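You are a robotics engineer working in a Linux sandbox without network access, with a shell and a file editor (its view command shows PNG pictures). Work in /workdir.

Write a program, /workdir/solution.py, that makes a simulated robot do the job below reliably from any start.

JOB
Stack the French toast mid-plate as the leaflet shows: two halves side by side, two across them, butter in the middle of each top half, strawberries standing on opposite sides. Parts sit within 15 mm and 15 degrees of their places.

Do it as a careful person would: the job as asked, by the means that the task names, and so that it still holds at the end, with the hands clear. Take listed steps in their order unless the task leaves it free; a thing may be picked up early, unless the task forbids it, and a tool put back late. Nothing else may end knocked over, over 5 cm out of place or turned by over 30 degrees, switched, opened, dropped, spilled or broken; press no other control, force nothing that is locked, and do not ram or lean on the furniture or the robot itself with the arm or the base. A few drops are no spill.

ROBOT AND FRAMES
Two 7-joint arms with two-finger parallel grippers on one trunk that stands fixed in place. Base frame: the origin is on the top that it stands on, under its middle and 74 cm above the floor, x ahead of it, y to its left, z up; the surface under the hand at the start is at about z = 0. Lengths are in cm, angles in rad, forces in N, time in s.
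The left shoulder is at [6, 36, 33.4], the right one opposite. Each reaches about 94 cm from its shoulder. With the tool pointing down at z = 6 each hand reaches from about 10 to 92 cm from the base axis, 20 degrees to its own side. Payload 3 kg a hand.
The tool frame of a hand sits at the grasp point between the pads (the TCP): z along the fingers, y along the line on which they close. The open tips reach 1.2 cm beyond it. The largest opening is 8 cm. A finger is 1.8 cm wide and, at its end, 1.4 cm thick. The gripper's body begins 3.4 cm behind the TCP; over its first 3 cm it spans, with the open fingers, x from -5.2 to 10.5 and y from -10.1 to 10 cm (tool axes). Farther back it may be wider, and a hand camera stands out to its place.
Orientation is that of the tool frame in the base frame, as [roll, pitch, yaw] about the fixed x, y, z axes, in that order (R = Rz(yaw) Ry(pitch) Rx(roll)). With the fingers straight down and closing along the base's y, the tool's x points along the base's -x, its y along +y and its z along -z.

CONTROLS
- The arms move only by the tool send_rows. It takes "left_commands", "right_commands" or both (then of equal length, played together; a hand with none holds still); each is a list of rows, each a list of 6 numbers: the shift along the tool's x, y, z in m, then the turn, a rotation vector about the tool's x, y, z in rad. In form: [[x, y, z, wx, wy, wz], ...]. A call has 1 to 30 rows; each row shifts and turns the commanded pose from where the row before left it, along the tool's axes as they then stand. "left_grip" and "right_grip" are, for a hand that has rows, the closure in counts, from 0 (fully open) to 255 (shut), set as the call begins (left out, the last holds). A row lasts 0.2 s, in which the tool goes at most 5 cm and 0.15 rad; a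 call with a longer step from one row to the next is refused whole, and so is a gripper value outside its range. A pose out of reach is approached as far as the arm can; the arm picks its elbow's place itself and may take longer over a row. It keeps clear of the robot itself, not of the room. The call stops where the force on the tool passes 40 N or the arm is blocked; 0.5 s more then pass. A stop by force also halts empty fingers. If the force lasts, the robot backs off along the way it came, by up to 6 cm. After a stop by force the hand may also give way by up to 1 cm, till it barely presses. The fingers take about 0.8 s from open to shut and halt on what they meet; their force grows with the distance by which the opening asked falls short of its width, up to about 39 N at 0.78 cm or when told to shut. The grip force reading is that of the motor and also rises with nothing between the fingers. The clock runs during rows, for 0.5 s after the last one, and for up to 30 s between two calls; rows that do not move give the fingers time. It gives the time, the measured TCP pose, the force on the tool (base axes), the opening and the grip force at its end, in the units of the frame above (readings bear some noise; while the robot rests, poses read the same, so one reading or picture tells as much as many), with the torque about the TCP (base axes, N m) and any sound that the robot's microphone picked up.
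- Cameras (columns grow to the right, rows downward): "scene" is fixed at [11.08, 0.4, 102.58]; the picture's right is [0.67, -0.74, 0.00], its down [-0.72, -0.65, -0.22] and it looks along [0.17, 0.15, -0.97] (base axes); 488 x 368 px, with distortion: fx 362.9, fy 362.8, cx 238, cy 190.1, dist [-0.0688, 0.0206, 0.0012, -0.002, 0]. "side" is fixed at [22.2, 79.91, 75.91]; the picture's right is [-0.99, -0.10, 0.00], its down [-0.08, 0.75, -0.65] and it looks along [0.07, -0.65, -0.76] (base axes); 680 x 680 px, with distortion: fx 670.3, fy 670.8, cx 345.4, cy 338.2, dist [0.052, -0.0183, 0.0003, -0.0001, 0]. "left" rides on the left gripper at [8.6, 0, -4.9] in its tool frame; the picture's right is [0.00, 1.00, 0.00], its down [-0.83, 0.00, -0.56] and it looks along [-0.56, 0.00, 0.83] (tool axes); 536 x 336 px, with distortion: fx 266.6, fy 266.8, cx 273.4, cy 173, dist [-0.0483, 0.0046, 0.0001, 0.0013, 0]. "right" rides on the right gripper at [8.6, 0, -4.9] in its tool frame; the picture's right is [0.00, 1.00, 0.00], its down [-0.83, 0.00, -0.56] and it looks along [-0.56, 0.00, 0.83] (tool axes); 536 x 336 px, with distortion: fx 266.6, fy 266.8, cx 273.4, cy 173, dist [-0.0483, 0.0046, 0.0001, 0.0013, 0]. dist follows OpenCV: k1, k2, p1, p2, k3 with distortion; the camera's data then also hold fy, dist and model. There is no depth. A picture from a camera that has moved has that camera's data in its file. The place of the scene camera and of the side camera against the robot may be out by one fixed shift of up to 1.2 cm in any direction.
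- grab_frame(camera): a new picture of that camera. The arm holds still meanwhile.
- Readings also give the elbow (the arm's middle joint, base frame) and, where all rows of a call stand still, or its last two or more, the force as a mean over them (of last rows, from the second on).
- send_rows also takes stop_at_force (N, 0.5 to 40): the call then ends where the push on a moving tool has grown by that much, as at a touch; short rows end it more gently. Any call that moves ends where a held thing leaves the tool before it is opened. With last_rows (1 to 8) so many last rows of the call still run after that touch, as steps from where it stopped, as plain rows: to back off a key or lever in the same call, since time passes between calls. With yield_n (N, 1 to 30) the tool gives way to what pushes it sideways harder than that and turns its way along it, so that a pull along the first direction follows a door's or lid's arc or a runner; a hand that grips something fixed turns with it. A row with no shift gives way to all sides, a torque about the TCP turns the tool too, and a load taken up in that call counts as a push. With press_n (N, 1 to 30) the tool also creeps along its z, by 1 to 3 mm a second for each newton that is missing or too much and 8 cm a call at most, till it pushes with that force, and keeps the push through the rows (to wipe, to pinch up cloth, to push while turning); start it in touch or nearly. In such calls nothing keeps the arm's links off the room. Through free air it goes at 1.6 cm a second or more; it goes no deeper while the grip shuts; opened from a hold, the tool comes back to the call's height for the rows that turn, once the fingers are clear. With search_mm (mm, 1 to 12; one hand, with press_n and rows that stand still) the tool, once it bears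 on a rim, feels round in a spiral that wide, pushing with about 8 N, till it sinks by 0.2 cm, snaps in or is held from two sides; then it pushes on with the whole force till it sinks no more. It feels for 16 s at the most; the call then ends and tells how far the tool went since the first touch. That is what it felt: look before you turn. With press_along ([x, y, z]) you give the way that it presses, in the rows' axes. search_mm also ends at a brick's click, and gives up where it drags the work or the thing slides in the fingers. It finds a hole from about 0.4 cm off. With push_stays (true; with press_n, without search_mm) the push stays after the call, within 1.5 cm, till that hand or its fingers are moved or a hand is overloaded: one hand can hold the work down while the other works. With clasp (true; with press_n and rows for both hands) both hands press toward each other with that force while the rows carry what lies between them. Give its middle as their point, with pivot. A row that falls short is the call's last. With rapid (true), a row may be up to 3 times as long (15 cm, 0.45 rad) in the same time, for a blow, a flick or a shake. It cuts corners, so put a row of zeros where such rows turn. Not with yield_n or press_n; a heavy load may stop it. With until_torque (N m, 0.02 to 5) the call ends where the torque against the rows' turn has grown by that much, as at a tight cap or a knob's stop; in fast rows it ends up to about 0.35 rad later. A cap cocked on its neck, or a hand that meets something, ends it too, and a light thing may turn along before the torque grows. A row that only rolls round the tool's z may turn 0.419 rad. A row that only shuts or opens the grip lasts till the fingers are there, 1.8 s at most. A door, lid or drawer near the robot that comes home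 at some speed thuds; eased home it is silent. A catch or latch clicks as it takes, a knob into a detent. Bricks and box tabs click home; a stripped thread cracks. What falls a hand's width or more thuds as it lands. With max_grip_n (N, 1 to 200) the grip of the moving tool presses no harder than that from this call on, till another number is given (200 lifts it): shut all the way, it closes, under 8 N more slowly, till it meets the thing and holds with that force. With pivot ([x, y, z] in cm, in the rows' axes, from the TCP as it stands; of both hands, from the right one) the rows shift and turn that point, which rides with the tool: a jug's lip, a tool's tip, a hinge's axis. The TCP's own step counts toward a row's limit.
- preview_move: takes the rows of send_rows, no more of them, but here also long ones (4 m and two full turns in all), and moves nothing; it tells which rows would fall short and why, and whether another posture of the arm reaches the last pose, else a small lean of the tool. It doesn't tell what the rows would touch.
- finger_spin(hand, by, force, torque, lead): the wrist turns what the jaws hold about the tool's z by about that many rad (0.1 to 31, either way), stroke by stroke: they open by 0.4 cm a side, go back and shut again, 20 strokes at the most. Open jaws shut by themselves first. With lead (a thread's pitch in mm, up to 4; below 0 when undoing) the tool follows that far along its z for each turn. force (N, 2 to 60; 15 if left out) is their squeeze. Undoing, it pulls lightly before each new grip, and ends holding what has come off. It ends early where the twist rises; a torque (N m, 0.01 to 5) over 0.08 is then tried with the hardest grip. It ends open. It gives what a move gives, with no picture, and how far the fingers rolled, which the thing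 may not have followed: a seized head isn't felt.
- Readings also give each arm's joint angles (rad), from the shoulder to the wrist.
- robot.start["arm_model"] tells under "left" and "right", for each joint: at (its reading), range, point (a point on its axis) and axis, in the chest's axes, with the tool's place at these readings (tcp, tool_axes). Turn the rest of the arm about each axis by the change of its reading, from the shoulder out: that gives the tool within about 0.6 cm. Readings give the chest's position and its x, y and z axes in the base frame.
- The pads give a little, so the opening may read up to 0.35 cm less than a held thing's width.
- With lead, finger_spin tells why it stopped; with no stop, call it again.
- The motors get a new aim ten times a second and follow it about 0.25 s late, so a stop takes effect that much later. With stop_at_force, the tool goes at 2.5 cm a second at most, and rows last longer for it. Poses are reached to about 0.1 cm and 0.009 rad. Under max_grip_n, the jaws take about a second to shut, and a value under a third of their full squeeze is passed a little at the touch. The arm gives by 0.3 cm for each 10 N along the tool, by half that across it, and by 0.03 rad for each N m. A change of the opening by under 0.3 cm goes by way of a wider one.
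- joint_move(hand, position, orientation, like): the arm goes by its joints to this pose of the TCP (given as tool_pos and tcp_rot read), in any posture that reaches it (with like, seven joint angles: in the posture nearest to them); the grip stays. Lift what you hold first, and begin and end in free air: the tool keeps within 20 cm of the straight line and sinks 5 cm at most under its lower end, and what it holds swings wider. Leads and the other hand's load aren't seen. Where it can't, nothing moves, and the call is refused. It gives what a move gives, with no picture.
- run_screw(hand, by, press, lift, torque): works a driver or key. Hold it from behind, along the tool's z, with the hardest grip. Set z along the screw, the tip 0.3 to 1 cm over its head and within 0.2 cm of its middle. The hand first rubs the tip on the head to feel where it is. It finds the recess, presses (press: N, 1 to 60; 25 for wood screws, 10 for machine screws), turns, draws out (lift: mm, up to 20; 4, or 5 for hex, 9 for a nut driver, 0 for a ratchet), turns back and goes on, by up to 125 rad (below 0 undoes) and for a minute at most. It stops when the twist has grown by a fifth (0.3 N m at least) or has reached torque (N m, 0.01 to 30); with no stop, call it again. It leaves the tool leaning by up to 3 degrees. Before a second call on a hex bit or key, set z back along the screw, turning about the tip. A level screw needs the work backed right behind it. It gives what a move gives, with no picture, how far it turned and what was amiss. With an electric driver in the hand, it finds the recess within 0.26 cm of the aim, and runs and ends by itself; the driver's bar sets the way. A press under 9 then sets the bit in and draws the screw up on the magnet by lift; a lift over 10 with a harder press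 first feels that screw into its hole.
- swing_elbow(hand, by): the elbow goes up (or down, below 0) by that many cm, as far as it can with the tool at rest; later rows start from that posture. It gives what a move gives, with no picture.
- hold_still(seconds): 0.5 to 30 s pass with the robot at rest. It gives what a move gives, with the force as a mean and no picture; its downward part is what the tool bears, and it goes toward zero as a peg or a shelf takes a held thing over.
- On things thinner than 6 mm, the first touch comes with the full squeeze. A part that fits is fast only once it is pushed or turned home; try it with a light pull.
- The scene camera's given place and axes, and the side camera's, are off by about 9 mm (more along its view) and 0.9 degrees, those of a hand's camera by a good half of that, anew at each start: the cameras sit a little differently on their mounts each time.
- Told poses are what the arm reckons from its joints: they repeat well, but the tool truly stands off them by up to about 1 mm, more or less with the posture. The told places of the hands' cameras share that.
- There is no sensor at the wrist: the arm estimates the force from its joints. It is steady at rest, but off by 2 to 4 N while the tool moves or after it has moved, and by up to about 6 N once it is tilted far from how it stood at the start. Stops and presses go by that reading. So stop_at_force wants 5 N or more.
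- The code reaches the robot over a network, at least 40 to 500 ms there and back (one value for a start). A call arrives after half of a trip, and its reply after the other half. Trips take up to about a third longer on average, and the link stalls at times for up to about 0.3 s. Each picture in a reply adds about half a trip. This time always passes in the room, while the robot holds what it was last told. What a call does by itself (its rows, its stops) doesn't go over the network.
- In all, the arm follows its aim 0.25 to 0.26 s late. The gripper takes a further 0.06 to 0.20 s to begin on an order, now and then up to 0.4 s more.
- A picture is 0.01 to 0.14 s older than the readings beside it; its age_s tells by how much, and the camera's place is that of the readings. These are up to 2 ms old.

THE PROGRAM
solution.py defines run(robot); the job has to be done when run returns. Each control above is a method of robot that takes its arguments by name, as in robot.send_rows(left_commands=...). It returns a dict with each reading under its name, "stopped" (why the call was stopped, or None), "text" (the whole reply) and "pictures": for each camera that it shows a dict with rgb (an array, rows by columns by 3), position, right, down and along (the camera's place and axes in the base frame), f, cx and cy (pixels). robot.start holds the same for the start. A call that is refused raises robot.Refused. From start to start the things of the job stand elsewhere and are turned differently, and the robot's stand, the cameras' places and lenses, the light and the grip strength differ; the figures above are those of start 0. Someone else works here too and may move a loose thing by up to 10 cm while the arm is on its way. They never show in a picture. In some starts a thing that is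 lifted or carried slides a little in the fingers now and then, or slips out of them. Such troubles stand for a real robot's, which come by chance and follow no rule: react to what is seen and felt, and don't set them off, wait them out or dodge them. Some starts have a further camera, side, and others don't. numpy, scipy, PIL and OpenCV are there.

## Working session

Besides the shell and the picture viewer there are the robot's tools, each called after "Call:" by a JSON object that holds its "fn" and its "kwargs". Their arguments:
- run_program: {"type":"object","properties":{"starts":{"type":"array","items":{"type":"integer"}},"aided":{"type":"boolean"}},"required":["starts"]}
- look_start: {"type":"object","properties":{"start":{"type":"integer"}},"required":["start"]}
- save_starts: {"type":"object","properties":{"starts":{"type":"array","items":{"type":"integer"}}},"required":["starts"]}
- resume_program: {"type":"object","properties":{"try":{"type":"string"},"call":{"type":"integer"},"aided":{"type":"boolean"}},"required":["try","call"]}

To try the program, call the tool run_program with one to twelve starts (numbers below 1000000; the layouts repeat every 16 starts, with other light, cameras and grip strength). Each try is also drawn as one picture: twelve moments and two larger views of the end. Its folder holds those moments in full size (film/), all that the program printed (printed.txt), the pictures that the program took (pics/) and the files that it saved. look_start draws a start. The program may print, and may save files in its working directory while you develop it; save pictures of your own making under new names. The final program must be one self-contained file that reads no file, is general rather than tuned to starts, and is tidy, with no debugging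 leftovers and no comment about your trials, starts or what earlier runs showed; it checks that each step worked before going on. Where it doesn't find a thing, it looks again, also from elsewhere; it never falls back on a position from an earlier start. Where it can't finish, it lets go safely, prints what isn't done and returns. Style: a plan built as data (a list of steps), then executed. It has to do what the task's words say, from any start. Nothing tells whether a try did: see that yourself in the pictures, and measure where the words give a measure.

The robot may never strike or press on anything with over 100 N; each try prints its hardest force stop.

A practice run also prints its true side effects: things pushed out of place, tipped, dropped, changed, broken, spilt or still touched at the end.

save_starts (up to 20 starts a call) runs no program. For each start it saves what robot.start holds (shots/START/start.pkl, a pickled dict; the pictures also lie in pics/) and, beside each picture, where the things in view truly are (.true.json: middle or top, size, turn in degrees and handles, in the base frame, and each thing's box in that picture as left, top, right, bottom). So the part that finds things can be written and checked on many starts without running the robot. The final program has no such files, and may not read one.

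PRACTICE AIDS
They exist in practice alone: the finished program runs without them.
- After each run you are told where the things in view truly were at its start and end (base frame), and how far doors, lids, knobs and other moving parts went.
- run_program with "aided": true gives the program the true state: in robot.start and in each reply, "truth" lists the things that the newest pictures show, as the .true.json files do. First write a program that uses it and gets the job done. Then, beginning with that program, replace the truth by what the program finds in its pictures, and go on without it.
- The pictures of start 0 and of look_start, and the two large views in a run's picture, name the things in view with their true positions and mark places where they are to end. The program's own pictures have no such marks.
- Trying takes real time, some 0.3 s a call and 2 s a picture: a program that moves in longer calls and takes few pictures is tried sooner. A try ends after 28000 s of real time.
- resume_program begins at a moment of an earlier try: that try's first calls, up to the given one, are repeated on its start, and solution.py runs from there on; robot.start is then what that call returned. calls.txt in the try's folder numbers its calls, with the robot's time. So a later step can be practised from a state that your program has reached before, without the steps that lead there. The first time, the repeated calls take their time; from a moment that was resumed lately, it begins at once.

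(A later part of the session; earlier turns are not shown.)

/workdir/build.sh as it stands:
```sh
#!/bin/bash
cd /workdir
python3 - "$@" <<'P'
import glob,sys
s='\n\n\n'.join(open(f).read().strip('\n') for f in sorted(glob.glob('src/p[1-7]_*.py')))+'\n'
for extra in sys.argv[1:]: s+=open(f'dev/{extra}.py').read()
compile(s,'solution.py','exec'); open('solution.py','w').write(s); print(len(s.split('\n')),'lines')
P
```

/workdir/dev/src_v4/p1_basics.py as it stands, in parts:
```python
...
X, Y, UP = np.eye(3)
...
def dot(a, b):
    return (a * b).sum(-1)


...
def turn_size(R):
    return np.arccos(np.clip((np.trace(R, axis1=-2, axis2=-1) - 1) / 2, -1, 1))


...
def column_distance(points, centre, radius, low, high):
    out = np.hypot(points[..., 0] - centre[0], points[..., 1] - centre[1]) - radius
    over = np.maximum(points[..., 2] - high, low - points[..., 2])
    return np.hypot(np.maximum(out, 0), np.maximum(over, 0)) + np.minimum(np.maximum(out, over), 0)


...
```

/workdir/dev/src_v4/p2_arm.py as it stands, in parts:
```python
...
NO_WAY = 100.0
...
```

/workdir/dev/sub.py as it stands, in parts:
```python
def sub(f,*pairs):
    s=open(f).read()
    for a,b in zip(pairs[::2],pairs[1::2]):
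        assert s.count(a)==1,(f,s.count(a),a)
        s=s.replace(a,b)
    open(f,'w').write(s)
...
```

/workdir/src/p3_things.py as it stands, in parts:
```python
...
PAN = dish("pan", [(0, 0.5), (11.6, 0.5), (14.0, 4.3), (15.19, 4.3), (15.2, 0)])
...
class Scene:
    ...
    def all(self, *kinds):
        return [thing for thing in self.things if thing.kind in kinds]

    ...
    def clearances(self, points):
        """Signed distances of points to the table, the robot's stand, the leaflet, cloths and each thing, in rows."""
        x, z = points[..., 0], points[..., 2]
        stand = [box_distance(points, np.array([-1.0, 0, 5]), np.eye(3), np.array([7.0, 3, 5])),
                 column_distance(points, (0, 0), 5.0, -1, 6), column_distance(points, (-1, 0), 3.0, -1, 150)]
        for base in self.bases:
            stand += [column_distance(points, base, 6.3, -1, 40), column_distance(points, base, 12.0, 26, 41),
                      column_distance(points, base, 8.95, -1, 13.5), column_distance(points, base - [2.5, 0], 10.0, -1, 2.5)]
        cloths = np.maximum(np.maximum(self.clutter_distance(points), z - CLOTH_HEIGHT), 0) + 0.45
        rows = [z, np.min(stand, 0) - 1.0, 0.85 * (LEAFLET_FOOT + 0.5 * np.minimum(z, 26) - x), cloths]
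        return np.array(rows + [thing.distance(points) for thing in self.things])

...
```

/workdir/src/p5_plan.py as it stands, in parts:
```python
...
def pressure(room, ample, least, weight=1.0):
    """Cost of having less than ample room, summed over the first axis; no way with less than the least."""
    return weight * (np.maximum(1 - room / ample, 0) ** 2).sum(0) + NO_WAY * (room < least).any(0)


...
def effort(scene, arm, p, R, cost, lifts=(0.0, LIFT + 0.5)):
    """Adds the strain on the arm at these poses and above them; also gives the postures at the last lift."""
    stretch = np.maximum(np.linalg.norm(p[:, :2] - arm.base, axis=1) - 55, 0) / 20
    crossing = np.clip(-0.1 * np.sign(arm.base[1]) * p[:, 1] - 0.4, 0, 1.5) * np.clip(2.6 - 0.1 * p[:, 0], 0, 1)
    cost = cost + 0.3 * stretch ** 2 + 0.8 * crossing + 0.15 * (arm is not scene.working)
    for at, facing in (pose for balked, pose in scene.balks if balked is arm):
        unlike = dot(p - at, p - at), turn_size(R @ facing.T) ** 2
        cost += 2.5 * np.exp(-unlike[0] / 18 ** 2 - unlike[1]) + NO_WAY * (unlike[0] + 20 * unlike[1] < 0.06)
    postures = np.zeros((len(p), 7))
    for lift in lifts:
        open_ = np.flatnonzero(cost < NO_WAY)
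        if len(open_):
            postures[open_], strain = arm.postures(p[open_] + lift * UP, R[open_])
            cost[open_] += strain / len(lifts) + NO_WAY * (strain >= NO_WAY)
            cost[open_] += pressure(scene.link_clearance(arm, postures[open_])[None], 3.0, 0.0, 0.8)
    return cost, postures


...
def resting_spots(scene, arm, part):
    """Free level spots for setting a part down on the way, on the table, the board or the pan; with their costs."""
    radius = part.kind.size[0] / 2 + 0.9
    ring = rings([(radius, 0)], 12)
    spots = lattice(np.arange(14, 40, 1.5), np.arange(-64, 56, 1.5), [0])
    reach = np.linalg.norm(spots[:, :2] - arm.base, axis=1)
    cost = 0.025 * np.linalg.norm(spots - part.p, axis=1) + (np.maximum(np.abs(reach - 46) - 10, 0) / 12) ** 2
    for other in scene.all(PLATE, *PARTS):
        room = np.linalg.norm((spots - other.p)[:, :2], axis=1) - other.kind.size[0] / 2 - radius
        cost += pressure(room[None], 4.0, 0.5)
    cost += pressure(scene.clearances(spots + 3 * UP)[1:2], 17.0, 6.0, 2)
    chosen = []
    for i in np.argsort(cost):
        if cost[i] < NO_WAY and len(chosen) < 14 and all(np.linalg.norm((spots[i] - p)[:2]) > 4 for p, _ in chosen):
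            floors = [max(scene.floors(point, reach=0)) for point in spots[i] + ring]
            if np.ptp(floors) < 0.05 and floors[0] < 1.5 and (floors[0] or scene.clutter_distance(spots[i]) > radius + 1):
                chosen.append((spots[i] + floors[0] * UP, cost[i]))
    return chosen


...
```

```bash
cd /workdir && cat src/p4_vision.py; cat dev/dig.py; cat dev/sub.py; cat dev/lg.sh
```

```text
# ---------------------------------------------------------------- seeing

PLATE_TINT = np.array([-0.17, -0.10])
FINGER_SHADOW = np.vstack([FINGER, lattice([-1.5, 1.5], [0.0, 3.5], [-3.5])])
OUTLINE_POINTS = 48
SIGHT_STEPS = np.array([0.5, 1.0, 1.7, 2.6, 3.8, 5.5])[:, None, None]


@dataclass
class Camera:
    """How a hand camera differs from its data: shift and turn on its mount (own axes), and colour cast."""
    mount: np.ndarray = field(default_factory=lambda: np.zeros(6))
    tint: np.ndarray = field(default_factory=lambda: np.zeros(2))


def disc(radius):
    return cv2.getStructuringElement(cv2.MORPH_ELLIPSE, (2 * radius + 1, 2 * radius + 1))


class View:
    """One picture of a hand camera, without its lens distortion."""

    def __init__(self, picture, camera, pose, gap):
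        self.focal, self.centre = np.array([picture["f"], picture["fy"]]), np.array([picture["cx"], picture["cy"]])
        matrix = np.vstack([np.column_stack([np.diag(self.focal), self.centre]), UP])
        self.shape = picture["rgb"].shape[:2]
        lens = cv2.initUndistortRectifyMap(matrix, np.array(picture["dist"], float), None, matrix, self.shape[::-1],
                                           cv2.CV_32FC1)
        rgb = cv2.remap(np.asarray(picture["rgb"], np.float32), *lens, cv2.INTER_LINEAR, borderMode=cv2.BORDER_REPLICATE)
        self.log = np.log(cv2.GaussianBlur(rgb, (0, 0), 0.8) + 6)
        self.told = np.array(picture["position"]), np.array([picture[axis] for axis in ("right", "down", "along")]).T
        self.fingers = [pose[0] + ((FINGER_SHADOW + gap / 2 * Y) * [1, side, 1]) @ pose[1].T for side in (1, -1)]
        self.camera, self.tint = camera, None
        self.on_plate = self.in_pan = False
        self.refresh()

    def refresh(self):
        """Takes over what is now known of the camera."""
        p, R = self.told
        self.p, self.R = p + R @ self.camera.mount[:3], R @ from_vector(self.camera.mount[3:])
        if self.tint is not self.camera.tint:
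            self.tint, self.edge_maps = self.camera.tint, {}
        self.blocked = self.cover(self.fingers, 5)

    def note_dishes(self, scene):
        """Notes where the plate and the pan are, for against them even toast in glare or deep shade can be told."""
        self.on_plate, self.in_pan = (self.cover([dish.p + 0.92 * kind.shape for dish in scene.all(kind)], 0) > 0
                                      for kind in (PLATE, PAN))
        self.edge_maps.pop(TOAST, None)

    def project(self, points):
        local = (points - self.p) @ self.R
        return local[..., :2] / np.maximum(local[..., 2:], 0.5) * self.focal + self.centre, local[..., 2]

    def rays(self, pixels):
        return np.insert((pixels - self.centre) / self.focal, 2, 1, axis=-1) @ self.R.T

    def at_height(self, pixel, z):
        ray = self.rays(pixel)
        return self.p + ray * (z - self.p[2]) / min(ray[2], -0.05)

    def cover(self, hulls, margin):
        """The pixels that these convex bodies take up."""
        mask = np.zeros(self.shape, np.uint8)
        for points in hulls:
            cv2.fillConvexPoly(mask, cv2.convexHull(np.round(self.project(points)[0]).astype(np.int32)), 1)
        return cv2.dilate(mask, disc(margin))

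    def sample(self, image, pixels, outside):
        return ndimage.map_coordinates(image, np.moveaxis(pixels, -1, 0)[::-1], order=1, cval=outside, output=float)

    def shows(self, points):
        pixels, depth = self.project(points)
        return (self.sample(self.blocked, pixels, 1) < 0.5) & (depth > 2)

    def chroma(self):
        """Logarithms of red over green and of green over blue."""
        return np.moveaxis(self.log[..., :2] - self.log[..., 1:] - self.tint, -1, 0)

    def wood(self):
        red, green = self.chroma()
        return (np.abs(green - 1.15 * red) < 0.12) & (red > 0.12) & (red < 0.45)

    def mask(self, kind):
        """The pixels of this kind's colour."""
        red, green = self.chroma()
        warm, yellow, shade = red + green, green - 1.2 * red, self.shade()
        if kind is PLATE:
            return (red < 0.03) & (warm < 0.05) & (green < 0.1) & (yellow > -0.02) & (shade > -0.7)
        if kind is PAN:
            return (shade < -0.55) & (warm < 0.6) | (yellow > 0.2) & (ndimage.minimum_filter(shade, 25) < -0.5)
        if kind is BOARD:
            return ndimage.median_filter(green - 1.15 * red + 0.1 * shade, 5) < -0.11
        berry = red - 0.5 * green > 0.46
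        if kind is BERRY:
            return berry
        pale = (np.abs(red - 0.05) < 0.15) & (green < 0.58 + 0.3 * np.minimum(red - 0.1, 0))
        unblurred = shade > ndimage.maximum_filter(shade, 3) - 0.3
        if kind is BUTTER:
            return widened(pale & (yellow > 0.17) & (shade > -0.4), (yellow > 0.16) & (red > -0.1), 0.35) & unblurred
        golden = (yellow > 0.2) & (green > 0.5) & ~pale
        sure = (golden | (warm > 1.1) & ~berry) & (ndimage.uniform_filter(1.0 * golden, 15) > 0.06)
        maybe = (warm + 0.2 * shade > 0.52) & ~berry
        return (widened(sure, maybe, 0.5) | self.in_pan & maybe | self.on_plate & (warm > 0.35) & ~berry) & unblurred

    def shade(self):
        """Logarithm of the brightness against that of the table."""
        level, wood = self.log.mean(-1), self.wood()
        return level - np.percentile(level[wood] if wood.mean() > 0.02 else level, 65)

    def edges(self, kind):
        """Signed distance in pixels to the edge of the patches of this kind's colour, below 0 inside them."""
        if kind not in self.edge_maps:
            mask = cv2.morphologyEx((self.mask(kind) & (self.blocked == 0)).astype(np.uint8), cv2.MORPH_CLOSE, disc(1))
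            mask = cv2.morphologyEx(fill_holes(mask, 0.012 if kind in PARTS else 1), cv2.MORPH_OPEN, disc(2))
            inside, outside = (cv2.distanceTransform(m, cv2.DIST_L2, cv2.DIST_MASK_PRECISE) for m in (mask, 1 - mask))
            self.edge_maps[kind] = np.clip(np.where(mask, 0.5 - inside, outside - 0.5), -400, 400)
        return self.edge_maps[kind]

    def outline(self, thing):
        """Evenly spread points where the lines of sight graze the thing, and the outward normals there."""
        points = thing.points()
        pixels = self.project(points)[0]
        ring = cv2.convexHull(pixels.astype(np.float32), returnPoints=False)[:, 0]
        a, b = points[ring], points[np.roll(ring, -1)]
        lengths = np.linalg.norm(pixels[np.roll(ring, -1)] - pixels[ring], axis=1) + 1e-9
        ends = np.cumsum(lengths)
        along = (np.arange(OUTLINE_POINTS) + 0.5) / OUTLINE_POINTS * ends[-1]
        side = np.searchsorted(ends, along)
        grazed = b[side] + ((ends[side] - along) / lengths[side])[:, None] * (a - b)[side]
        normals = unit(np.cross(a - self.p, b - self.p))[side]
        return grazed, normals * np.sign(dot(normals, grazed - thing.p))[:, None]

    def misses(self, thing, grazed):
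        """How far each point of an outline lies outside the patch of its colour, and how far it well might."""
        pixels, depth = self.project(grazed)
        miss, pixel = self.sample(self.edges(thing.kind), pixels, 0), depth / self.focal[0]
        if thing.kind is BUTTER and thing.bottom > 2.4:  # on toast, its sides may take the toast's colour
            rim = grazed * [1, 1, 0] + thing.points()[:, 2].max() * UP
            rim_miss = self.sample(self.edges(BUTTER), self.project(rim)[0], 0)
            miss = np.where(np.abs(rim_miss) < np.abs(miss), rim_miss, miss)
        return miss * pixel, pixel + 0.015 * thing.kind.size[1]


def widened(sure, maybe, share):
    """The sure pixels, and those patches of the others of which at least this share is sure."""
    count, labels = cv2.connectedComponents((sure | maybe).astype(np.uint8), connectivity=4)
    shares = np.bincount(labels[sure], minlength=count) / np.maximum(np.bincount(labels.ravel(), minlength=count), 1)
    return sure | (shares > share)[labels]


def fill_holes(mask, share):
    """Fills the holes of a mask that are smaller than this share of the picture."""
    _, labels, stats, _ = cv2.connectedComponentsWithStats(1 - mask, connectivity=4)
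    small = stats[:, cv2.CC_STAT_AREA] < share * mask.size
    small[np.concatenate([labels[0], labels[-1], labels[:, 0], labels[:, -1]])] = False
    return mask | small[labels].astype(np.uint8)


def stiffness(shifts, degrees, axes=np.eye(3)):
    """How firmly a pose is known, from its spread along and about the given axes."""
    both = np.kron(np.eye(2), axes)
    return both @ np.diag(np.concatenate([shifts, np.radians(degrees)]) ** -2.0) @ both.T


RESTING = stiffness([30, 30, 0.1], [0.3, 0.3, 200])
LOOSE = stiffness([30, 30, 0.4], [60, 60, 200])
UNMOVED = stiffness([0.3, 0.3, 0.2], [2, 2, 4])
UNSEEN, BELIEVED, UNUSUAL, UNLIKELY = 0.55, 0.5, 0.03, 0.15  # degrees of doubt
ODD, DENIED = 0.22, 0.4                                     # degrees of surprise


class Matcher:
    """Finds the poses at which the outlines of things match the patches of their colour in some views."""

    def __init__(self, views, scene, kind):
        self.views, self.scene, self.kind = views, scene, kind
        self.twins = [view.cover([twin.points() for twin in scene.all(kind)], 2) for view in views]

    def evidence(self, thing, careful):
        """Misses of the outline's visible points in units of their play, their slopes by the pose, and the rest's count."""
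        misses, slopes, unseen = [np.zeros(0)], [np.zeros((0, 6))], 0
        near = [other for other in self.scene.things if careful and other.distance(thing.points()).min() < 4]
        for view, twins in zip(self.views, self.twins):
            grazed, normals = view.outline(thing)
            seen = view.shows(grazed)
            if seen.mean() < 0.25:
                continue
            seen &= view.sample(twins, view.project(grazed)[0], 0) < 0.5
            for other in near:
                seen &= other.distance(grazed + SIGHT_STEPS * unit(view.p - grazed)).min(0) > 0
            miss, play = view.misses(thing, grazed)
            misses.append((miss / play)[seen])
            slopes.append((np.hstack([normals, np.cross(grazed - thing.p, normals)]) / play[:, None])[seen])
            unseen += (~seen).sum()
        return np.concatenate(misses), np.concatenate(slopes), unseen

    def fit(self, thing, firmness, softness, careful=False, anchor=None):
        """Moves a thing onto its patches, held to the anchor, or else to a floor at its tilt."""
        thing = replace(thing, views=self.views)
        for soft in softness:
            misses, slopes, _ = self.evidence(thing, careful)
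            weights = 0.3 / (1 + (misses / soft) ** 2)
            strain = self.strain(thing, anchor)
            damping = np.diag([0.5, 0.5, 0.5, 4, 4, 4])
            step = -np.linalg.solve(slopes.T * weights @ slopes + firmness + damping,
                                    slopes.T * weights @ misses + firmness @ strain)
            thing.p, thing.R = thing.p + step[:3], from_vector(step[3:]) @ thing.R
        misses, _, unseen = self.evidence(thing, careful)
        strain = self.strain(thing, anchor)
        costs = np.minimum(np.abs(misses) / 2.5, 1).sum() + UNSEEN * (unseen + 1) + 0.3 * strain @ firmness @ strain
        thing.doubt = costs / (len(misses) + unseen + 1)
        return thing

    def strain(self, thing, anchor):
        if anchor:
            return np.concatenate([thing.p - anchor.p, to_vector(thing.R @ anchor.R.T)])
        gaps = thing.bottom - np.array(self.scene.floors(thing.p) if thing.kind in PARTS else [0.0])
        return np.concatenate([UP * gaps[np.abs(gaps).argmin()], to_vector(thing.R @ thing.at_rest().T)])

    def surprise(self, thing):
        """How far the views speak against a thing being where it was: by its outline, or by a shift."""
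        nearby = self.fit(thing, UNMOVED, (3, 2, 1), True, thing)
        misses, _, unseen = self.evidence(nearby, True)
        if len(misses) <= unseen:
            return 0.0
        return max(np.mean(np.abs(misses) > 2.5), 0.7 * np.linalg.norm(nearby.p - thing.p))

    def best(self, guesses):
        """The best match from some rough poses: lying level as a rule, or else propped on something."""
        level = [guess for guess in guesses if turn_size(guess.R @ guess.at_rest().T) < 0.05]
        fits = [self.settled(self.polish(level, RESTING))] if level else []
        if self.kind in PARTS:
            propped = self.polish([guess for guess in guesses if guess not in level] + fits, LOOSE)
            fits.append(replace(propped, doubt=1.15 * propped.doubt + (UNUSUAL if self.scene.props(propped) else UNLIKELY)))
        return min(fits, key=lambda thing: thing.doubt)

    def settled(self, thing):
        thing.R = thing.at_rest()
        thing.p = thing.p - self.strain(thing, None)[:3]
        return thing

    def polish(self, guesses, firmness):
        rough = sorted((self.fit(guess, firmness, (12, 8, 5, 3, 2)) for guess in guesses), key=lambda thing: thing.doubt)
        fine = (self.fit(thing, firmness, (3, 2, 1.5, 1, 1, 1, 1), careful=True) for thing in rough[:3])
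        return min(fine, key=lambda thing: thing.doubt)

    def guesses(self, p):
        """Rough poses of all likely turns about a point."""
        kind = self.kind
        turns = [turn(UP, yaw) for yaw in range(0, kind.symmetry or 1, 30)]
        turns += [turn(UP, yaw) @ turn(X, tilt) for tilt in kind.tilts[1:] + kind.props for yaw in range(0, 360, 45)]
        slack = (kind.size[0] - kind.size[1]) / 2
        return [Thing(kind, p + shift * R[:, 0], R) for R in turns for shift in ({-slack, 0, slack} if slack > 0 else [0])]

    def seeds(self):
        """Points at the middles of patches that are about as wide as this kind and that nothing known explains."""
        found = []
        for view in self.views:
            known = self.scene.all(*{self.kind, BUTTER} if self.kind is TOAST else [self.kind])
            spare = (view.edges(self.kind) < 0) & (view.cover([thing.points() for thing in known], 3) == 0)
            depth = cv2.distanceTransform(np.pad(spare, 1).astype(np.uint8), cv2.DIST_L2, 5)[1:-1, 1:-1]
            while depth.max() > 3:
                row, column = np.unravel_index(depth.argmax(), depth.shape)
                pixel, radius = np.array([column, row]), depth[row, column]
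                cv2.circle(depth, (int(column), int(row)), int(2.2 * radius) + 2, 0, -1)
                for p in self.landings(view, pixel):
                    width = 2 * radius * view.project(p)[1] / view.focal[0] / self.kind.size[:2].min()
                    if 0.4 < width < 1.7 and (WORK_AREA[0] < p[:2]).all() and (p[:2] < WORK_AREA[1]).all():
                        found.append((abs(width - 1.1), p))
        return [p for _, p in sorted(found, key=lambda item: item[0])]

    def landings(self, view, pixel):
        """Where a thing seen at this pixel may rest."""
        half = self.kind.size[2] / 2
        if self.kind in GROUND:
            return [view.at_height(pixel, half)]
        levels = {round(z, 1) for height in (1, 3.5, 6) for z in self.scene.floors(view.at_height(pixel, height))}
        places = [view.at_height(pixel, z + half) for z in levels]
        return [p for p in places if abs(self.scene.floors(p)[-1] + half - p[2]) < 1.3] or [view.at_height(pixel, half)]

    def discover(self):
        """The best match among the patches that nothing known explains, or None."""
        tried, best = [], None
        for p in self.seeds():
            if len(tried) < 6 and all(np.linalg.norm(p - other) > 0.4 * self.kind.size[1] for other in tried):
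                tried.append(p)
                thing = self.best(self.guesses(p))
                if thing.doubt < (best.doubt if best else BELIEVED) and self.scene.has_room(thing):
                    best = thing
                if best and best.doubt < 0.6 * BELIEVED:
                    break
        return best


def in_sight(thing, view):
    return view.shows(view.outline(thing)[0]).mean() > (0.8 if thing.kind in PARTS else 0.45)


def update(scene, views, focus=(), kinds=GROUND + PARTS):
    """Brings the scene up to date: refits things in focus or out of place, drops the gone and finds the missing."""
    for kind in kinds:
        for view in views if kind is TOAST else []:
            view.note_dishes(scene)
        for thing in scene.all(kind):
            showing = [view for view in views if in_sight(thing, view)]
            close = [view for view in showing if np.linalg.norm(view.p - thing.p) < 27 + kind.size[0]]
            if thing in focus and showing:
                refit(scene, thing, views, True)
            elif Matcher(close, scene.without(thing), kind).surprise(thing) > DENIED:
                refit(scene, thing, views, all(view.sample(view.edges(kind), view.project(thing.p[None])[0], 0) > 0
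                                               for view in showing))
        known = len(scene.all(kind))
        while len(scene.all(kind)) < kind.count and (thing := Matcher(views, scene, kind).discover()):
            scene.things.append(thing)
        for thing in scene.all(kind)[known:] if kind.count > 1 else []:
            refit(scene, thing, views, True)


def refit(scene, thing, views, may_be_gone):
    """Matches a known thing anew, together with its earlier views where they agree."""
    rest = scene.without(thing)
    matcher = Matcher(views, rest, thing.kind)
    guesses = [replace(thing, R=thing.at_rest()), thing, *matcher.guesses(thing.p)]
    better = matcher.best(guesses)
    earlier = [view for view in thing.views if view not in views and in_sight(thing, view)]
    if earlier:
        joint = Matcher(views + earlier[:3], rest, thing.kind).best([better, *guesses])
        if matcher.fit(joint, UNMOVED, (1,), True, joint).doubt < better.doubt + 0.08:
            better = replace(joint, doubt=min(joint.doubt, better.doubt))
    if better.doubt >= BELIEVED and thing.kind in GROUND:
        better = matcher.discover() or thing
    if better.doubt < BELIEVED:
        vars(thing).update(vars(better))
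    elif may_be_gone:
        scene.things.remove(thing)


def map_clutter(scene, views):
    """Notes where the views show something other than the bare table or a known thing."""
    low, high = WORK_AREA
    cells = lattice(np.arange(low[0], high[0]), np.arange(low[1], high[1]), [0])
    votes = np.zeros(len(cells))
    for view in views:
        pixels = view.project(cells)[0]
        open_to_view = view.shows(cells) & (view.sample(view.cover([t.points() for t in scene.things], 3), pixels, 1) == 0)
        votes += open_to_view * (1 - 2 * view.sample(1.0 * (view.wood() & (view.shade() > -1.0)), pixels, 0))
    cluttered = ndimage.binary_opening(votes.reshape((high - low).astype(int)) > 0.5, np.ones((2, 2)))
    scene.clutter = ndimage.distance_transform_edt(~cluttered) - 0.5


def calibrate(camera, views, plate):
    """Sets a camera's mount and colour cast so that its views agree on the plate, and moves the plate there."""
    inner = plate.p + lattice(np.arange(-7, 8), np.arange(-7, 8), [0])
    colours = [[view.sample(layer, view.project(inner)[0], 0)[view.shows(inner)] for layer in view.chroma()]
               for view in views]
    camera.tint = camera.tint + np.median(np.hstack(colours), 1) - PLATE_TINT
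    spread = np.array([0.35] * 3 + [np.radians(0.4)] * 3 + [2.0, 2.0, 0.5])
    state, origin = np.concatenate([camera.mount, np.zeros(3)]), plate.p
    for soft in (5, 3, 2, 1, 0.7, 0.5, 0.5):
        normal, pull = np.diag(spread ** -2.0), state / spread ** 2
        for view in views:
            view.refresh()
            grazed, normals = view.outline(plate)
            pixels, depth = view.project(grazed)
            per_cm = view.focal[0] / depth[:, None]
            miss = view.sample(view.edges(PLATE), pixels, 0) + state[8]
            slopes = np.hstack([-normals @ view.R * per_cm, -np.cross(grazed - view.p, normals) @ view.R * per_cm,
                                normals[:, :2] * per_cm, np.ones_like(per_cm)])
            weights = view.shows(grazed) / (1 + (miss / soft) ** 2)
            normal, pull = normal + slopes.T * weights @ slopes, pull + slopes.T * weights @ miss
        state = state - np.linalg.solve(normal, pull)
        camera.mount, plate.p = state[:6], origin + [*state[6:8], 0]


import sys,glob,re,numpy as np
# dig.py run [-a]: anomalies in the logs
for d in sorted(glob.glob(f'/workdir/runs/{sys.argv[1]}*')):
    L=open(d+'/log.txt').read().split('\n'); print('==',d[14:],[l for l in L if l.startswith('END cpu')][0][4:] if any(l.startswith('END cpu') for l in L) else 'NO END'); step='';shown=None;last=''
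    for l in L:
        if l.startswith('STEP'): step=l.split(' cpu')[0]
        if 'CARRY' in l or 'PUSH' in l: last=l
        e=re.search(r'ERR \[(.*?)\] dyaw (\S+) ttilt (\S+)',l); dd=re.search(r' d (\d\.\d\d)',l)
        bad=l.startswith('  obs') and not l.startswith('  obs 0 ') and ('pan [' not in l) and (e and np.abs(np.array(e[1].split(),float)).max()>(.3 if 'board' not in l else .6) or dd and float(dd[1])>.44 or 'GONE' in l or 'DENIED' in l or 'NEW' in l and not l.startswith('  obs 1 '))
        if bad or 'TROUBLE' in l and 'as much as was asked' not in l or 'SURPRISE' in l or 'Traceback' in l or 'REFUSED' in l or 'Error' in l or 'heard' in l or 'sound' in l or '-a' in sys.argv and l is last or l is last and '-> ' in l and float(l.split('-> [')[1].split()[2].strip(']'))<3.2 and 'CARRY' in l and 'toast' not in l and abs(float(l.split('-> [')[1].split()[2].strip(']'))-2.3)>.05:
            if shown!=step: print(step); shown=step
            print(re.sub(r' +',' ',l)[:185])
def sub(f,*pairs):
    s=open(f).read()
    for a,b in zip(pairs[::2],pairs[1::2]):
        assert s.count(a)==1,(f,s.count(a),a)
        s=s.replace(a,b)
    open(f,'w').write(s)
def swap(f,a,b,new):
    s=open(f).read(); i=s.index(a); j=s.index(b,i) if b else len(s); open(f,'w').write(s[:i]+new+s[j:])
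#!/bin/bash
# lg.sh run_start [pattern to keep calls]
f=$(ls -d /workdir/runs/*$1 | tail -1)/log.txt
grep -v "^   view\|^   #" $f | cut -c1-175
```

```bash
cd /workdir && rm -rf dev/src_v5 && cp -r src dev/src_v5 && python3 - <<'P'
exec(open('dev/sub.py').read())
sub('src/p3_things.py','column_distance(points, base, 8.95, -1, 13.5)','column_distance(points, base, 9.1, -1, 13.5)')
sub('src/p5_plan.py','''    for at, facing in (pose for balked, pose in scene.balks if balked is arm):
        unlike = dot(p - at, p - at), turn_size(R @ facing.T) ** 2
        cost += 2.5 * np.exp(-unlike[0] / 18 ** 2 - unlike[1]) + NO_WAY * (unlike[0] + 20 * unlike[1] < 0.06)
''','''    strikes = np.zeros(len(p))
    for at, facing in (pose for balked, pose in scene.balks if balked is arm):
        away, askew = dot(p - at, p - at), turn_size(R @ facing.T) ** 2
        cost += 2.5 * np.exp(-away / 18 ** 2 - askew)
        strikes += 1.0 * (away + 600 * askew < 2.25) + (away + 20 * askew < 0.06)
    cost += NO_WAY * (strikes > 1)
''',
'''    cost += pressure(scene.clearances(spots + 3 * UP)[1:2], 17.0, 6.0, 2)
''','''    cost += pressure(scene.clearances(spots + 3 * UP)[1:2], 17.0, 6.0, 2)
    for pan in scene.all(PAN):
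        cost += np.linalg.norm((spots - pan.p)[:, :2], axis=1) < PAN.size[0] / 2
''')
P
cat dev/t_plan.py | head -60; cat dev/debug.py
```

```text
exec(open('dev/lib.py').read())
import time
S=pickle.load(open('dev/scenes.pkl','rb'))
K={k.name:k for k in GROUND+PARTS}
STEPS=[(TOAST,(-3.65,0,.5),90),(TOAST,(3.65,0,.5),90),(TOAST,(0,-3.65,2.7),0),(TOAST,(0,3.65,2.7),0),(BUTTER,(0,-2.7,4.9),0),(BUTTER,(0,2.7,4.9),0),(BERRY,(0,-7.8,.5),0),(BERRY,(0,7.8,.5),0)]
def load(n):
    st=pickle.load(open(f'shots/{n}/start.pkl','rb')); arms={h:Arm(st,h) for h in HANDS}
    sc=Scene([a.base for a in arms.values()],[Thing(K[a],p.copy(),R.copy()) for a,p,R in S[n][0]],S[n][1])
    for t in sc.things:
        if turn_size(t.R@t.at_rest().T)<.05: Matcher([],sc.without(t),t.kind).settled(t)
    return sc,arms
def yawof(R): return (np.degrees(np.arctan2(R[1,1],R[0,1]))+90)%360-180
def leanof(R): return np.degrees(np.arcsin(R[2,0]))
def show(m): return f'{m.hand} yaw {yawof(m.path[0][1]):.0f} lean {leanof(m.path[0][1]):.0f} gap {m.gap:.1f}/{m.width or 0:.1f} z {m.path[0][0][2]:.1f} -> {m.result.p} yaw {yawof(m.path[-1][1]):.0f} lean {leanof(m.path[-1][1]):.0f} h {max(p[2] for p,R in m.path):.1f} n {len(m.path)}'
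def sim(n):
    sc,arms=load(n); pl=sc.all(PLATE)[0]; done=[]
    for i,(kind,off,yaw) in enumerate(STEPS):
        spot=pl.p*[1,1,0]+off
        part=min((t for t in sc.all(kind) if t not in done),key=lambda t:min([g.cost for g in grasps(sc,arms,t)]+[NO_WAY])+2*(not t.upright)+.02*np.linalg.norm(t.p-spot))
        for k in range(5):
            t0=time.time(); m=next(chain(advances(sc,arms,part,spot[None],yaw),detours(sc,arms,part,spot[None],yaw,[t for t in sc.all(*PARTS) if t not in done])),None); dt=time.time()-t0
            if m is None: print(n,i,kind.name,part.p,round(part.tilt),'NONE',f'{dt:.1f}s'); return
            there=np.linalg.norm((m.result.p-spot)[:2])<.3; sc.working=arms[m.hand]
            if '-v' in sys.argv or not there or abs(leanof(m.path[0][1]))>25 or m.path[0][0][2]-m.part.bottom>2.2:
                print(n,i,m.part.kind.name[:6],m.part.p,round(m.part.tilt),show(m),f'{dt:.1f}s',flush=True)
            vars(m.part).update(vars(m.result))
            if there: break
        else: print('LOOP'); return
        done.append(part)
        if i in(1,3):
            for t in done[-2:]:
                d=-unit((t.p-pl.p)*[1,1,0]); m=next(pushes(sc,arms,t,Thing(TOAST,t.p+.95*d,t.R),d),None)
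                if m is None or '-v' in sys.argv or abs(leanof(m.path[0][1]))>10: print(n,i,'nudge',m and show(m))
                t.p+=.95*d
if __name__=='__main__':
    for n in [int(a) for a in sys.argv[1:] if a[0]!='-'] or range(16): sim(n)


# ======== development logging
import pickle as _pk, time as _tm, traceback as _tb
np.set_printoptions(precision=2, suppress=True, linewidth=220)
def _log(*a): open('log.txt', 'a').write(' '.join(map(str, a)).replace('np.float64','') + '\n')
_print = print
def print(*a): _log('PRINT', *a); _print(*[str(x)[:150] for x in a])
_D = dict(views=[], obs=[], truth=[], n=0, job=None)
_NM = {PLATE: 'plate', PAN: 'skillet', BOARD: 'board', TOAST: 'toast', BUTTER: 'butter', BERRY: 'straw'}
def _yl(R): return f'y{(np.degrees(np.arctan2(R[1,1],R[0,1]))+90)%360-180:.0f} l{np.degrees(np.arcsin(R[2,0])):.0f}'
def _th(t):
    s = f'{t.kind.name[:6]} {t.p} yaw {t.yaw:.0f} tilt {t.tilt:.0f} d {t.doubt:.2f}'
    ts = [g for g in _D['truth'] if _NM[t.kind] in g['name']]
    if ts and t.kind is not PAN:
        g = min(ts, key=lambda g: np.linalg.norm(g['centre'] - t.p)); sy = t.kind.symmetry
        s += f"  ERR {t.p - g['centre']} dyaw {((t.yaw - g['yaw'] + sy / 2) % sy - sy / 2) if sy else 0:.0f} ttilt {g['tilt']:.0f}"
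    return s
class _R:
    def __init__(s, r): s.r = r; s.start = r.start; s.Refused = r.Refused
    def __getattr__(s, name):
        def f(**k):
            _D['n'] += 1
            try: r = getattr(s.r, name)(**k)
            except s.Refused as e: _log('   #', _D['n'], name, 'REFUSED', e); raise
            if name == 'grab_frame':
                _D['pic'] = r['pictures'][k['camera']]; _D['truth'] = _D['truth'][-0:] if 'truth' not in r else [g for g in _D['truth'] if g.get('n', 0) > _D['n'] - 8 and not any(h['name'] == g['name'] and np.linalg.norm(np.subtract(h['centre'], g['centre'])) < 2.2 for h in r['truth'])] + [dict(g, n=_D['n']) for g in r['truth']]
            elif name == 'preview_move':
                if 'fall short' in r['text']: _log('   #', _D['n'], 'preview', r['text'][:200].replace('\n', ' '))
            else:
                h = k.get('hand') or ('left' if 'left_commands' in k else 'right'); R = Rotation.from_euler('xyz', r[h + '_tcp_rot']).as_matrix()
                _log('   #', _D['n'], f"t{r['clock']:.0f}", name[:5], h[0], len(k.get(h + '_commands', [])), {a: b for a, b in k.items() if a.endswith('grip') or a.startswith('stop')} or '', np.array(r[h + '_tool_pos']), _yl(R), 'F', np.array(r[h + '_force']), 'gap', r[h + '_finger_gap'], 'sq', r[h + '_grip_force'], 'STOP ' + r['stopped'] if r['stopped'] else '', *[l for l in r['text'].split('\n') if 'sound' in l or 'heard' in l])
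            return r
        return f
def _wrap(cls, name, before=None, after=None):
    f = getattr(cls, name)
    def g(self, *a, **k):
        st = before(self, *a, **k) if before else None
        r = f(self, *a, **k)
        if after: after(self, st, r, *a, **k)
        return r
    setattr(cls, name, g)
def _look(self, st, v, hand):
    v.n = len(_D['views']); _D['views'].append(dict(hand=hand, pic=_D['pic'], pose=self.pose(hand), gap=self.gap(hand), truth=list(_D['truth']), call=_D['n'])); _log('   view', v.n, hand, 'call', _D['n'])
_wrap(Hands, 'look', None, _look)
def _snap(sc): return [(t.kind.name, t.p.copy(), t.R.copy(), [v.n for v in t.views]) for t in sc.things]
_update = update
def update(scene, views, focus=(), kinds=GROUND + PARTS):
    was = {t: (t.p.copy(), t.R.copy()) for t in scene.things}; t0 = _tm.process_time()
    _D['obs'].append(dict(things=_snap(scene), views=[v.n for v in views], focus=[i for i, t in enumerate(scene.things) if t in focus], kinds=[k.name for k in kinds]))
    _update(scene, views, focus, kinds); _D['obs'][-1]['after'] = _snap(scene)
    for t in scene.things:
        if t not in was or t in focus and t.kind in kinds or np.abs(was[t][0] - t.p).max() > 1e-6: _log('  obs', len(_D['obs']) - 1, 'NEW' if t not in was else 'fit' if t in focus else 'DENIED', _th(t), '' if t not in was else f'moved {np.linalg.norm(was[t][0] - t.p):.2f}')
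    for t in was:
        if t not in scene.things: _log('  obs', len(_D['obs']) - 1, 'GONE', _th(t))
_sur = Job.surprise
def _den(self, thing, views):
    r = _sur(self, thing, views); M = Matcher(views, self.scene.without(thing), thing.kind)
    t = M.fit(thing, UNMOVED, (3, 2, 1), True, thing); m, _, u = M.evidence(t, True)
    _log('  SURPRISE' if r > ODD else '   # surprise', _tb.extract_stack()[-2].name, f'{r:.2f}', [v.n for v in views], 'seen', len(m), 'unseen', u, 'bad', (np.abs(m) > 2.5).sum(), 'shift', t.p - thing.p, _th(thing))
    return r
Job.surprise = _den
for _n in ('carry', 'push'):
    _wrap(Job, _n, lambda s, m, n=_n: _log(' ', n.upper(), m.hand, m.part.kind.name, m.part.p, _yl(m.path[0][1]), f'gap {m.gap:.1f}/{m.width or 0:.2f}', '->', m.result.p, _yl(m.path[-1][1]), 'tcp', m.path[0][0], m.path[-1][0]))
_next = next_step
def next_step(job):
    _D['job'] = job; s = _next(job); _log('STEP', s and s.title, job.tries[s], f'cpu {_tm.process_time():.0f} wall {_tm.time() - _D["t0"]:.0f}'); return s
_init = Trouble.__init__
def _ti(self, *a): _init(self, *a); _log('  TROUBLE', *a)
Trouble.__init__ = _ti
_run = run
def run(robot):
    _D['t0'] = _tm.time()
    try: _run(_R(robot))
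    except BaseException: _log(_tb.format_exc()); raise
    finally:
        j = _D['job']
        for t in j.scene.things: _log('END', _th(t))
        _log('END cpu', round(_tm.process_time()), 'wall', round(_tm.time() - _D['t0']), 'calls', _D['n'], 'pics', len(_D['views']))
        _pk.dump(dict(views=_D['views'], obs=_D['obs'], cams={h: (c.mount, c.tint) for h, c in j.hands.cameras.items()}, clutter=j.scene.clutter), open('run.pkl', 'wb'))
```

```bash
cd /workdir && python3 dev/dig.py 019 | cut -c1-170 | head -90
```

```text
== 019_start10 cpu 68 wall 553 calls 408 pics 88
STEP lay butter on the left top half 0
 SURPRISE confirm 0.81 [67] seen 48 unseen 0 bad 39 shift [-0.01 -0.06 -0.08] butter [ 14.29 -14.85 0.8 ] yaw 75 tilt 0 d 0.12 ERR [ 0.09 -0.05 -0. ] dyaw 0 ttilt 0
 TROUBLE the butter does not seem to be where it was
STEP lay butter on the left top half 1
 SURPRISE confirm 0.79 [71] seen 48 unseen 0 bad 38 shift [-0. -0.07 -0.05] butter [ 14.28 -14.84 0.8 ] yaw 75 tilt 0 d 0.12 ERR [ 0.08 -0.04 0. ] dyaw -0 ttilt 0
== 019_start12 cpu 114 wall 634 calls 485 pics 103
STEP look over the table 0
 obs 1 NEW butter [ 14.98 -26.9 1.33] yaw -4 tilt 42 d 0.33 ERR [ 0.18 -0.1 0.53] dyaw -6 ttilt 0 
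STEP lay butter on the left top half 0
 SURPRISE confirm 0.83 [68] seen 48 unseen 0 bad 40 shift [-0.04 -0.08 -0.1 ] butter [ 14.88 -26.83 0.8 ] yaw 2 tilt 0 d 0.13 ERR [ 0.08 -0.03 -0. ] dyaw -0 ttilt 0
 TROUBLE the butter does not seem to be where it was
STEP stand a strawberry on the right 0
 CARRY left strawberry [ 24.41 -30.98 1.41] y76 l32 gap 5.1/3.36 -> [23. 0.5 1.41] y-150 l32 tcp [ 24.69 -31.4 2.16] [23.11 1. 2.24]
STEP stand a strawberry on the right 1
 SURPRISE inspect 0.27 [85, 86] seen 94 unseen 2 bad 0 shift [ 0.24 -0.3 -0.04] strawb [ 31.77 -24.19 2.3 ] yaw -45 tilt 0 d 0.00 ERR [-0.13 0.21 0. ] dyaw 0 ttilt 0
STEP stand a strawberry on the left 0
 TROUBLE stopped in row 28 (left hand): the held thing left the tool; the commanded pose is now the measured one
 obs 55 NEW strawb [28.57 7.61 2.3 ] yaw 5 tilt 0 d 0.18 ERR [-0.03 -0.09 0. ] dyaw 0 ttilt 0 
== 019_start14 cpu 65 wall 530 calls 392 pics 84
== 019_start15 cpu 71 wall 599 calls 424 pics 90
STEP look over the table 0
 obs 1 NEW toast [34.44 37.02 2.3 ] yaw 46 tilt 28 d 0.25 ERR [ 0.14 -0.08 0.7 ] dyaw 0 ttilt 0 
STEP lay butter on the left top half 0
 CARRY left butter [ 22.27 -22.83 1.61] y98 l0 gap 4.3/2.64 -> [ 29. -16. 2.] y120 l24 tcp [ 22.27 -22.83 2.61] [ 28.8 -15.65 3.27]
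STEP stand a strawberry on the right 0
 SURPRISE inspect 0.25 [78, 79] seen 94 unseen 2 bad 4 shift [ 0. -0.34 -0.11] strawb [32.71 5.4 2.3 ] yaw 150 tilt 0 d 0.00 ERR [ 0.01 0.2 -0. ] dyaw 0 ttilt 0
== 019_start7 cpu 78 wall 524 calls 441 pics 96
STEP lay butter on the right top half 0
 SURPRISE inspect 0.22 [58, 59] seen 96 unseen 0 bad 0 shift [-0.12 0.28 -0.08] butter [ 35.29 -14.78 0.8 ] yaw -9 tilt 0 d 0.22 ERR [ 0.19 -0.18 -0. ] dyaw -2 ttilt 0
STEP stand a strawberry on the left 0
 CARRY left strawberry [ 23.05 -35.94 1.41] y52 l32 gap 5.1/3.36 -> [ 24.5 -17.5 2.61] y-30 l32 tcp [ 23.35 -34.94 2.16] [ 25.54 -17.66 3.44]
STEP stand a strawberry on the left 1
 CARRY left strawberry [ 24.63 -17.46 2.61] y177 l50 gap 4.9/3.18 -> [ 24.5 -17.5 3. ] y150 l-38 tcp [ 24.93 -17.47 3.24] [ 25.06 -17.82 3.07]
 SURPRISE inspect 0.44 [86, 87] seen 96 unseen 0 bad 0 shift [ 0.58 -0.26 0.03] strawb [ 24.5 -17.5 3. ] yaw -120 tilt 0 d 0.00 ERR [-0.6 0.3 0. ] dyaw 0 ttilt 0
== 019_start8 cpu 74 wall 532 calls 441 pics 94
STEP stand a strawberry on the left 0
 CARRY left strawberry [17.44 0.1 1.41] y116 l-16 gap 4.9/3.18 -> [20. -1. 1.41] y120 l-16 tcp [17.85 -0.74 2.23] [20.46 -1.8 2.31]
STEP stand a strawberry on the left 1
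 CARRY right strawberry [20.11 -0.95 1.41] y-59 l-30 gap 4.9/3.18 -> [24.5 -7. 3. ] y120 l58 tcp [20.35 -1.34 2.17] [24.11 -6.32 2.91]
 SURPRISE inspect 0.36 [84, 85] seen 96 unseen 0 bad 0 shift [-0.22 0.46 0.05] strawb [24.5 -7. 3. ] yaw 30 tilt 0 d 0.00 ERR [ 0.3 -0.6 0. ] dyaw 0 ttilt 0
== 019_start9 cpu 193 wall 849 calls 644 pics 130
STEP look over the table 0
 obs 1 NEW strawb [ 21.94 -27.39 2.61] yaw -169 tilt 108 d 0.29 ERR [ 0.04 0.21 -0.39] dyaw 0 ttilt 0 
STEP lay butter on the left top half 0
 TROUBLE no way to get at the part
STEP lay butter on the left top half 1
 TROUBLE no way to get at the part
STEP lay butter on the left top half 2
 TROUBLE no way to get at the part
STEP lay butter on the left top half 3
 TROUBLE no way to get at the part
STEP lay butter on the left top half 4
 TROUBLE the left hand cannot get there in any way
STEP lay butter on the left top half 5
 CARRY right strawberry [ 21.87 -27.67 3. ] y30 l39 gap 4.9/3.17 -> [ 32. -22. 3.] y60 l39 tcp [ 22.2 -27.48 2.95] [ 32.19 -21.67 3.03]
STEP lay butter on the left top half 6
 TROUBLE the right hand fell short
 TROUBLE the right hand fell short
 TROUBLE the fingers met something on the way down
STEP lay butter on the left top half 7
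 TROUBLE the right hand cannot get there in any way
 CARRY left butter [ 16.51 -32.76 1.3 ] y179 l-34 gap 8.0/2.60 -> [38. 20. 1.3] y90 l39 tcp [ 17.74 -30.58 2.99] [38. 21.27 3.31]
```

```bash
cd /workdir && ./build.sh debug && (timeout 550 python3 dev/t_plan.py 9 13 1 3 6 8 & timeout 550 python3 dev/t_plan.py 12 15 0 4 7 10; wait) 2>&1 | cut -c1-170
```

```text
1766 lines
9 5 strawb [ 21.93 -27.69   3.  ] 0 left yaw 180 lean 0 gap 4.9/3.2 z 2.8 -> [ 24.5 -20.5   3. ] yaw 180 lean 0 h 6.0 n 6 12.1s
9 5 butter [ 16.56 -32.83   1.3 ] 90 left yaw 179 lean -30 gap 8.0/2.6 z 2.3 -> [ 32. -22.   2.] yaw 60 lean 45 h 7.5 n 19 2.4s
12 4 butter [ 17.4 -50.9   0.8] 0 right yaw -134 lean 45 gap 8.0/2.6 z 1.7 -> [ 31.81 -18.97   5.7 ] yaw 90 lean 45 h 11.0 n 14 9.1s
12 5 butter [ 14.87 -26.8    0.8 ] 0 right yaw 92 lean 50 gap 3.6/2.6 z 1.7 -> [ 31.81 -13.57   5.7 ] yaw 90 lean 50 h 11.0 n 6 3.3s
12 7 strawb [ 24.48 -30.94   1.41] 108 right yaw 75 lean 39 gap 5.1/3.4 z 2.1 -> [ 32.   -59.5    1.41] yaw 0 lean 39 h 6.0 n 6 5.1s
13 3 toast  [19.48  7.41  1.1 ] 0 left yaw -143 lean 8 gap 0.0/0.0 z 1.8 -> [16.45 11.39  1.1 ] yaw -143 lean 8 h 1.8 n 2 4.4s
13 4 butter [ 15.6  -53.85   0.8 ] 0 right yaw -91 lean 32 gap 4.3/2.6 z 1.7 -> [ 31.2  -18.76   5.7 ] yaw 90 lean 32 h 11.0 n 14 0.7s
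12 7 strawb [ 32.   -59.5    1.41] 108 right yaw -150 lean -34 gap 4.9/3.2 z 2.2 -> [ 30.5 -49.    3. ] yaw -120 lean 58 h 7.5 n 21 2.5s
13 5 butter [ 17.55 -49.29   1.26] 30 right yaw 7 lean 39 gap 4.3/2.6 z 2.5 -> [ 27.5 -62.5   0.8] yaw -30 lean 50 h 7.5 n 6 1.9s
13 7 strawb [ 22.67 -55.56   1.41] 108 right yaw 101 lean -30 gap 4.9/3.2 z 2.2 -> [ 30.5 -49.    3. ] yaw -120 lean 58 h 7.5 n 19 1.9s
15 5 butter [ 22.27 -22.81   1.48] 37 left yaw 98 lean 24 gap 4.3/2.6 z 2.4 -> [ 29. -16.   2.] yaw -30 lean 45 h 6.0 n 21 2.7s
1 5 butter [ 23.14 -12.97   1.65] 41 left yaw -86 lean -16 gap 4.3/2.6 z 2.6 -> [ 24.5 -17.5   2. ] yaw -60 lean 16 h 6.0 n 6 3.0s
0 7 strawb [ 19.58 -25.19   1.41] 108 right yaw 90 lean 39 gap 4.9/3.2 z 2.1 -> [ 30.5  -13.     2.61] yaw 90 lean 39 h 6.0 n 6 5.9s
0 7 strawb [ 30.5  -13.     2.61] 108 left yaw 90 lean -30 gap 4.9/3.2 z 3.4 -> [ 27.5 -16.    3. ] yaw 0 lean 58 h 9.0 n 22 2.7s
3 5 butter [18.43 -8.71  1.74] 33 left yaw 139 lean 0 gap 4.9/3.2 z 2.7 -> [24.5 -7.   2. ] yaw 150 lean -24 h 6.0 n 6 3.4s
3 7 strawb [ 24.09 -25.35   1.41] 108 left yaw -89 lean 0 gap 4.9/3.2 z 2.3 -> [ 29.   -17.5    2.61] yaw -90 lean 0 h 7.5 n 6 8.0s
3 7 strawb [ 29.   -17.5    2.61] 108 left yaw 90 lean -38 gap 4.9/3.2 z 3.3 -> [ 29. -16.   3.] yaw 0 lean 54 h 9.0 n 22 4.1s
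4 7 strawb [ 16.23 -18.64   1.41] 108 left yaw 179 lean -8 gap 4.9/3.2 z 2.2 -> [ 27.5  -17.5    2.61] yaw 180 lean -8 h 7.5 n 6 5.7s
4 7 strawb [ 27.5  -17.5    2.61] 108 left yaw 180 lean 50 gap 4.9/3.2 z 3.2 -> [ 26.  -17.5   3. ] yaw -150 lean -38 h 6.0 n 6 2.7s
6 5 butter [ 32.18 -39.58   1.3 ] 90 right yaw -84 lean 39 gap 4.3/2.6 z 2.2 -> [ 36.5 -44.5   0.8] yaw 90 lean -30 h 6.0 n 6 3.5s
7 7 strawb [ 22.93 -36.     1.41] 108 left yaw 51 lean 32 gap 5.1/3.4 z 2.2 -> [ 24.5  -17.5    2.61] yaw -30 lean 32 h 6.0 n 6 5.0s
7 7 strawb [ 24.5  -17.5    2.61] 108 left yaw 180 lean 50 gap 4.9/3.2 z 3.2 -> [ 24.5 -17.5   3. ] yaw 150 lean -38 h 6.0 n 6 2.5s
8 7 strawb [17.49  0.07  1.41] 108 left yaw -66 lean 16 gap 4.9/3.2 z 2.2 -> [20.   -1.    1.41] yaw -60 lean 16 h 6.0 n 6 5.5s
8 7 strawb [20.   -1.    1.41] 108 right yaw -60 lean -30 gap 4.9/3.2 z 2.2 -> [24.5 -7.   3. ] yaw 120 lean 58 h 9.0 n 6 1.7s
```

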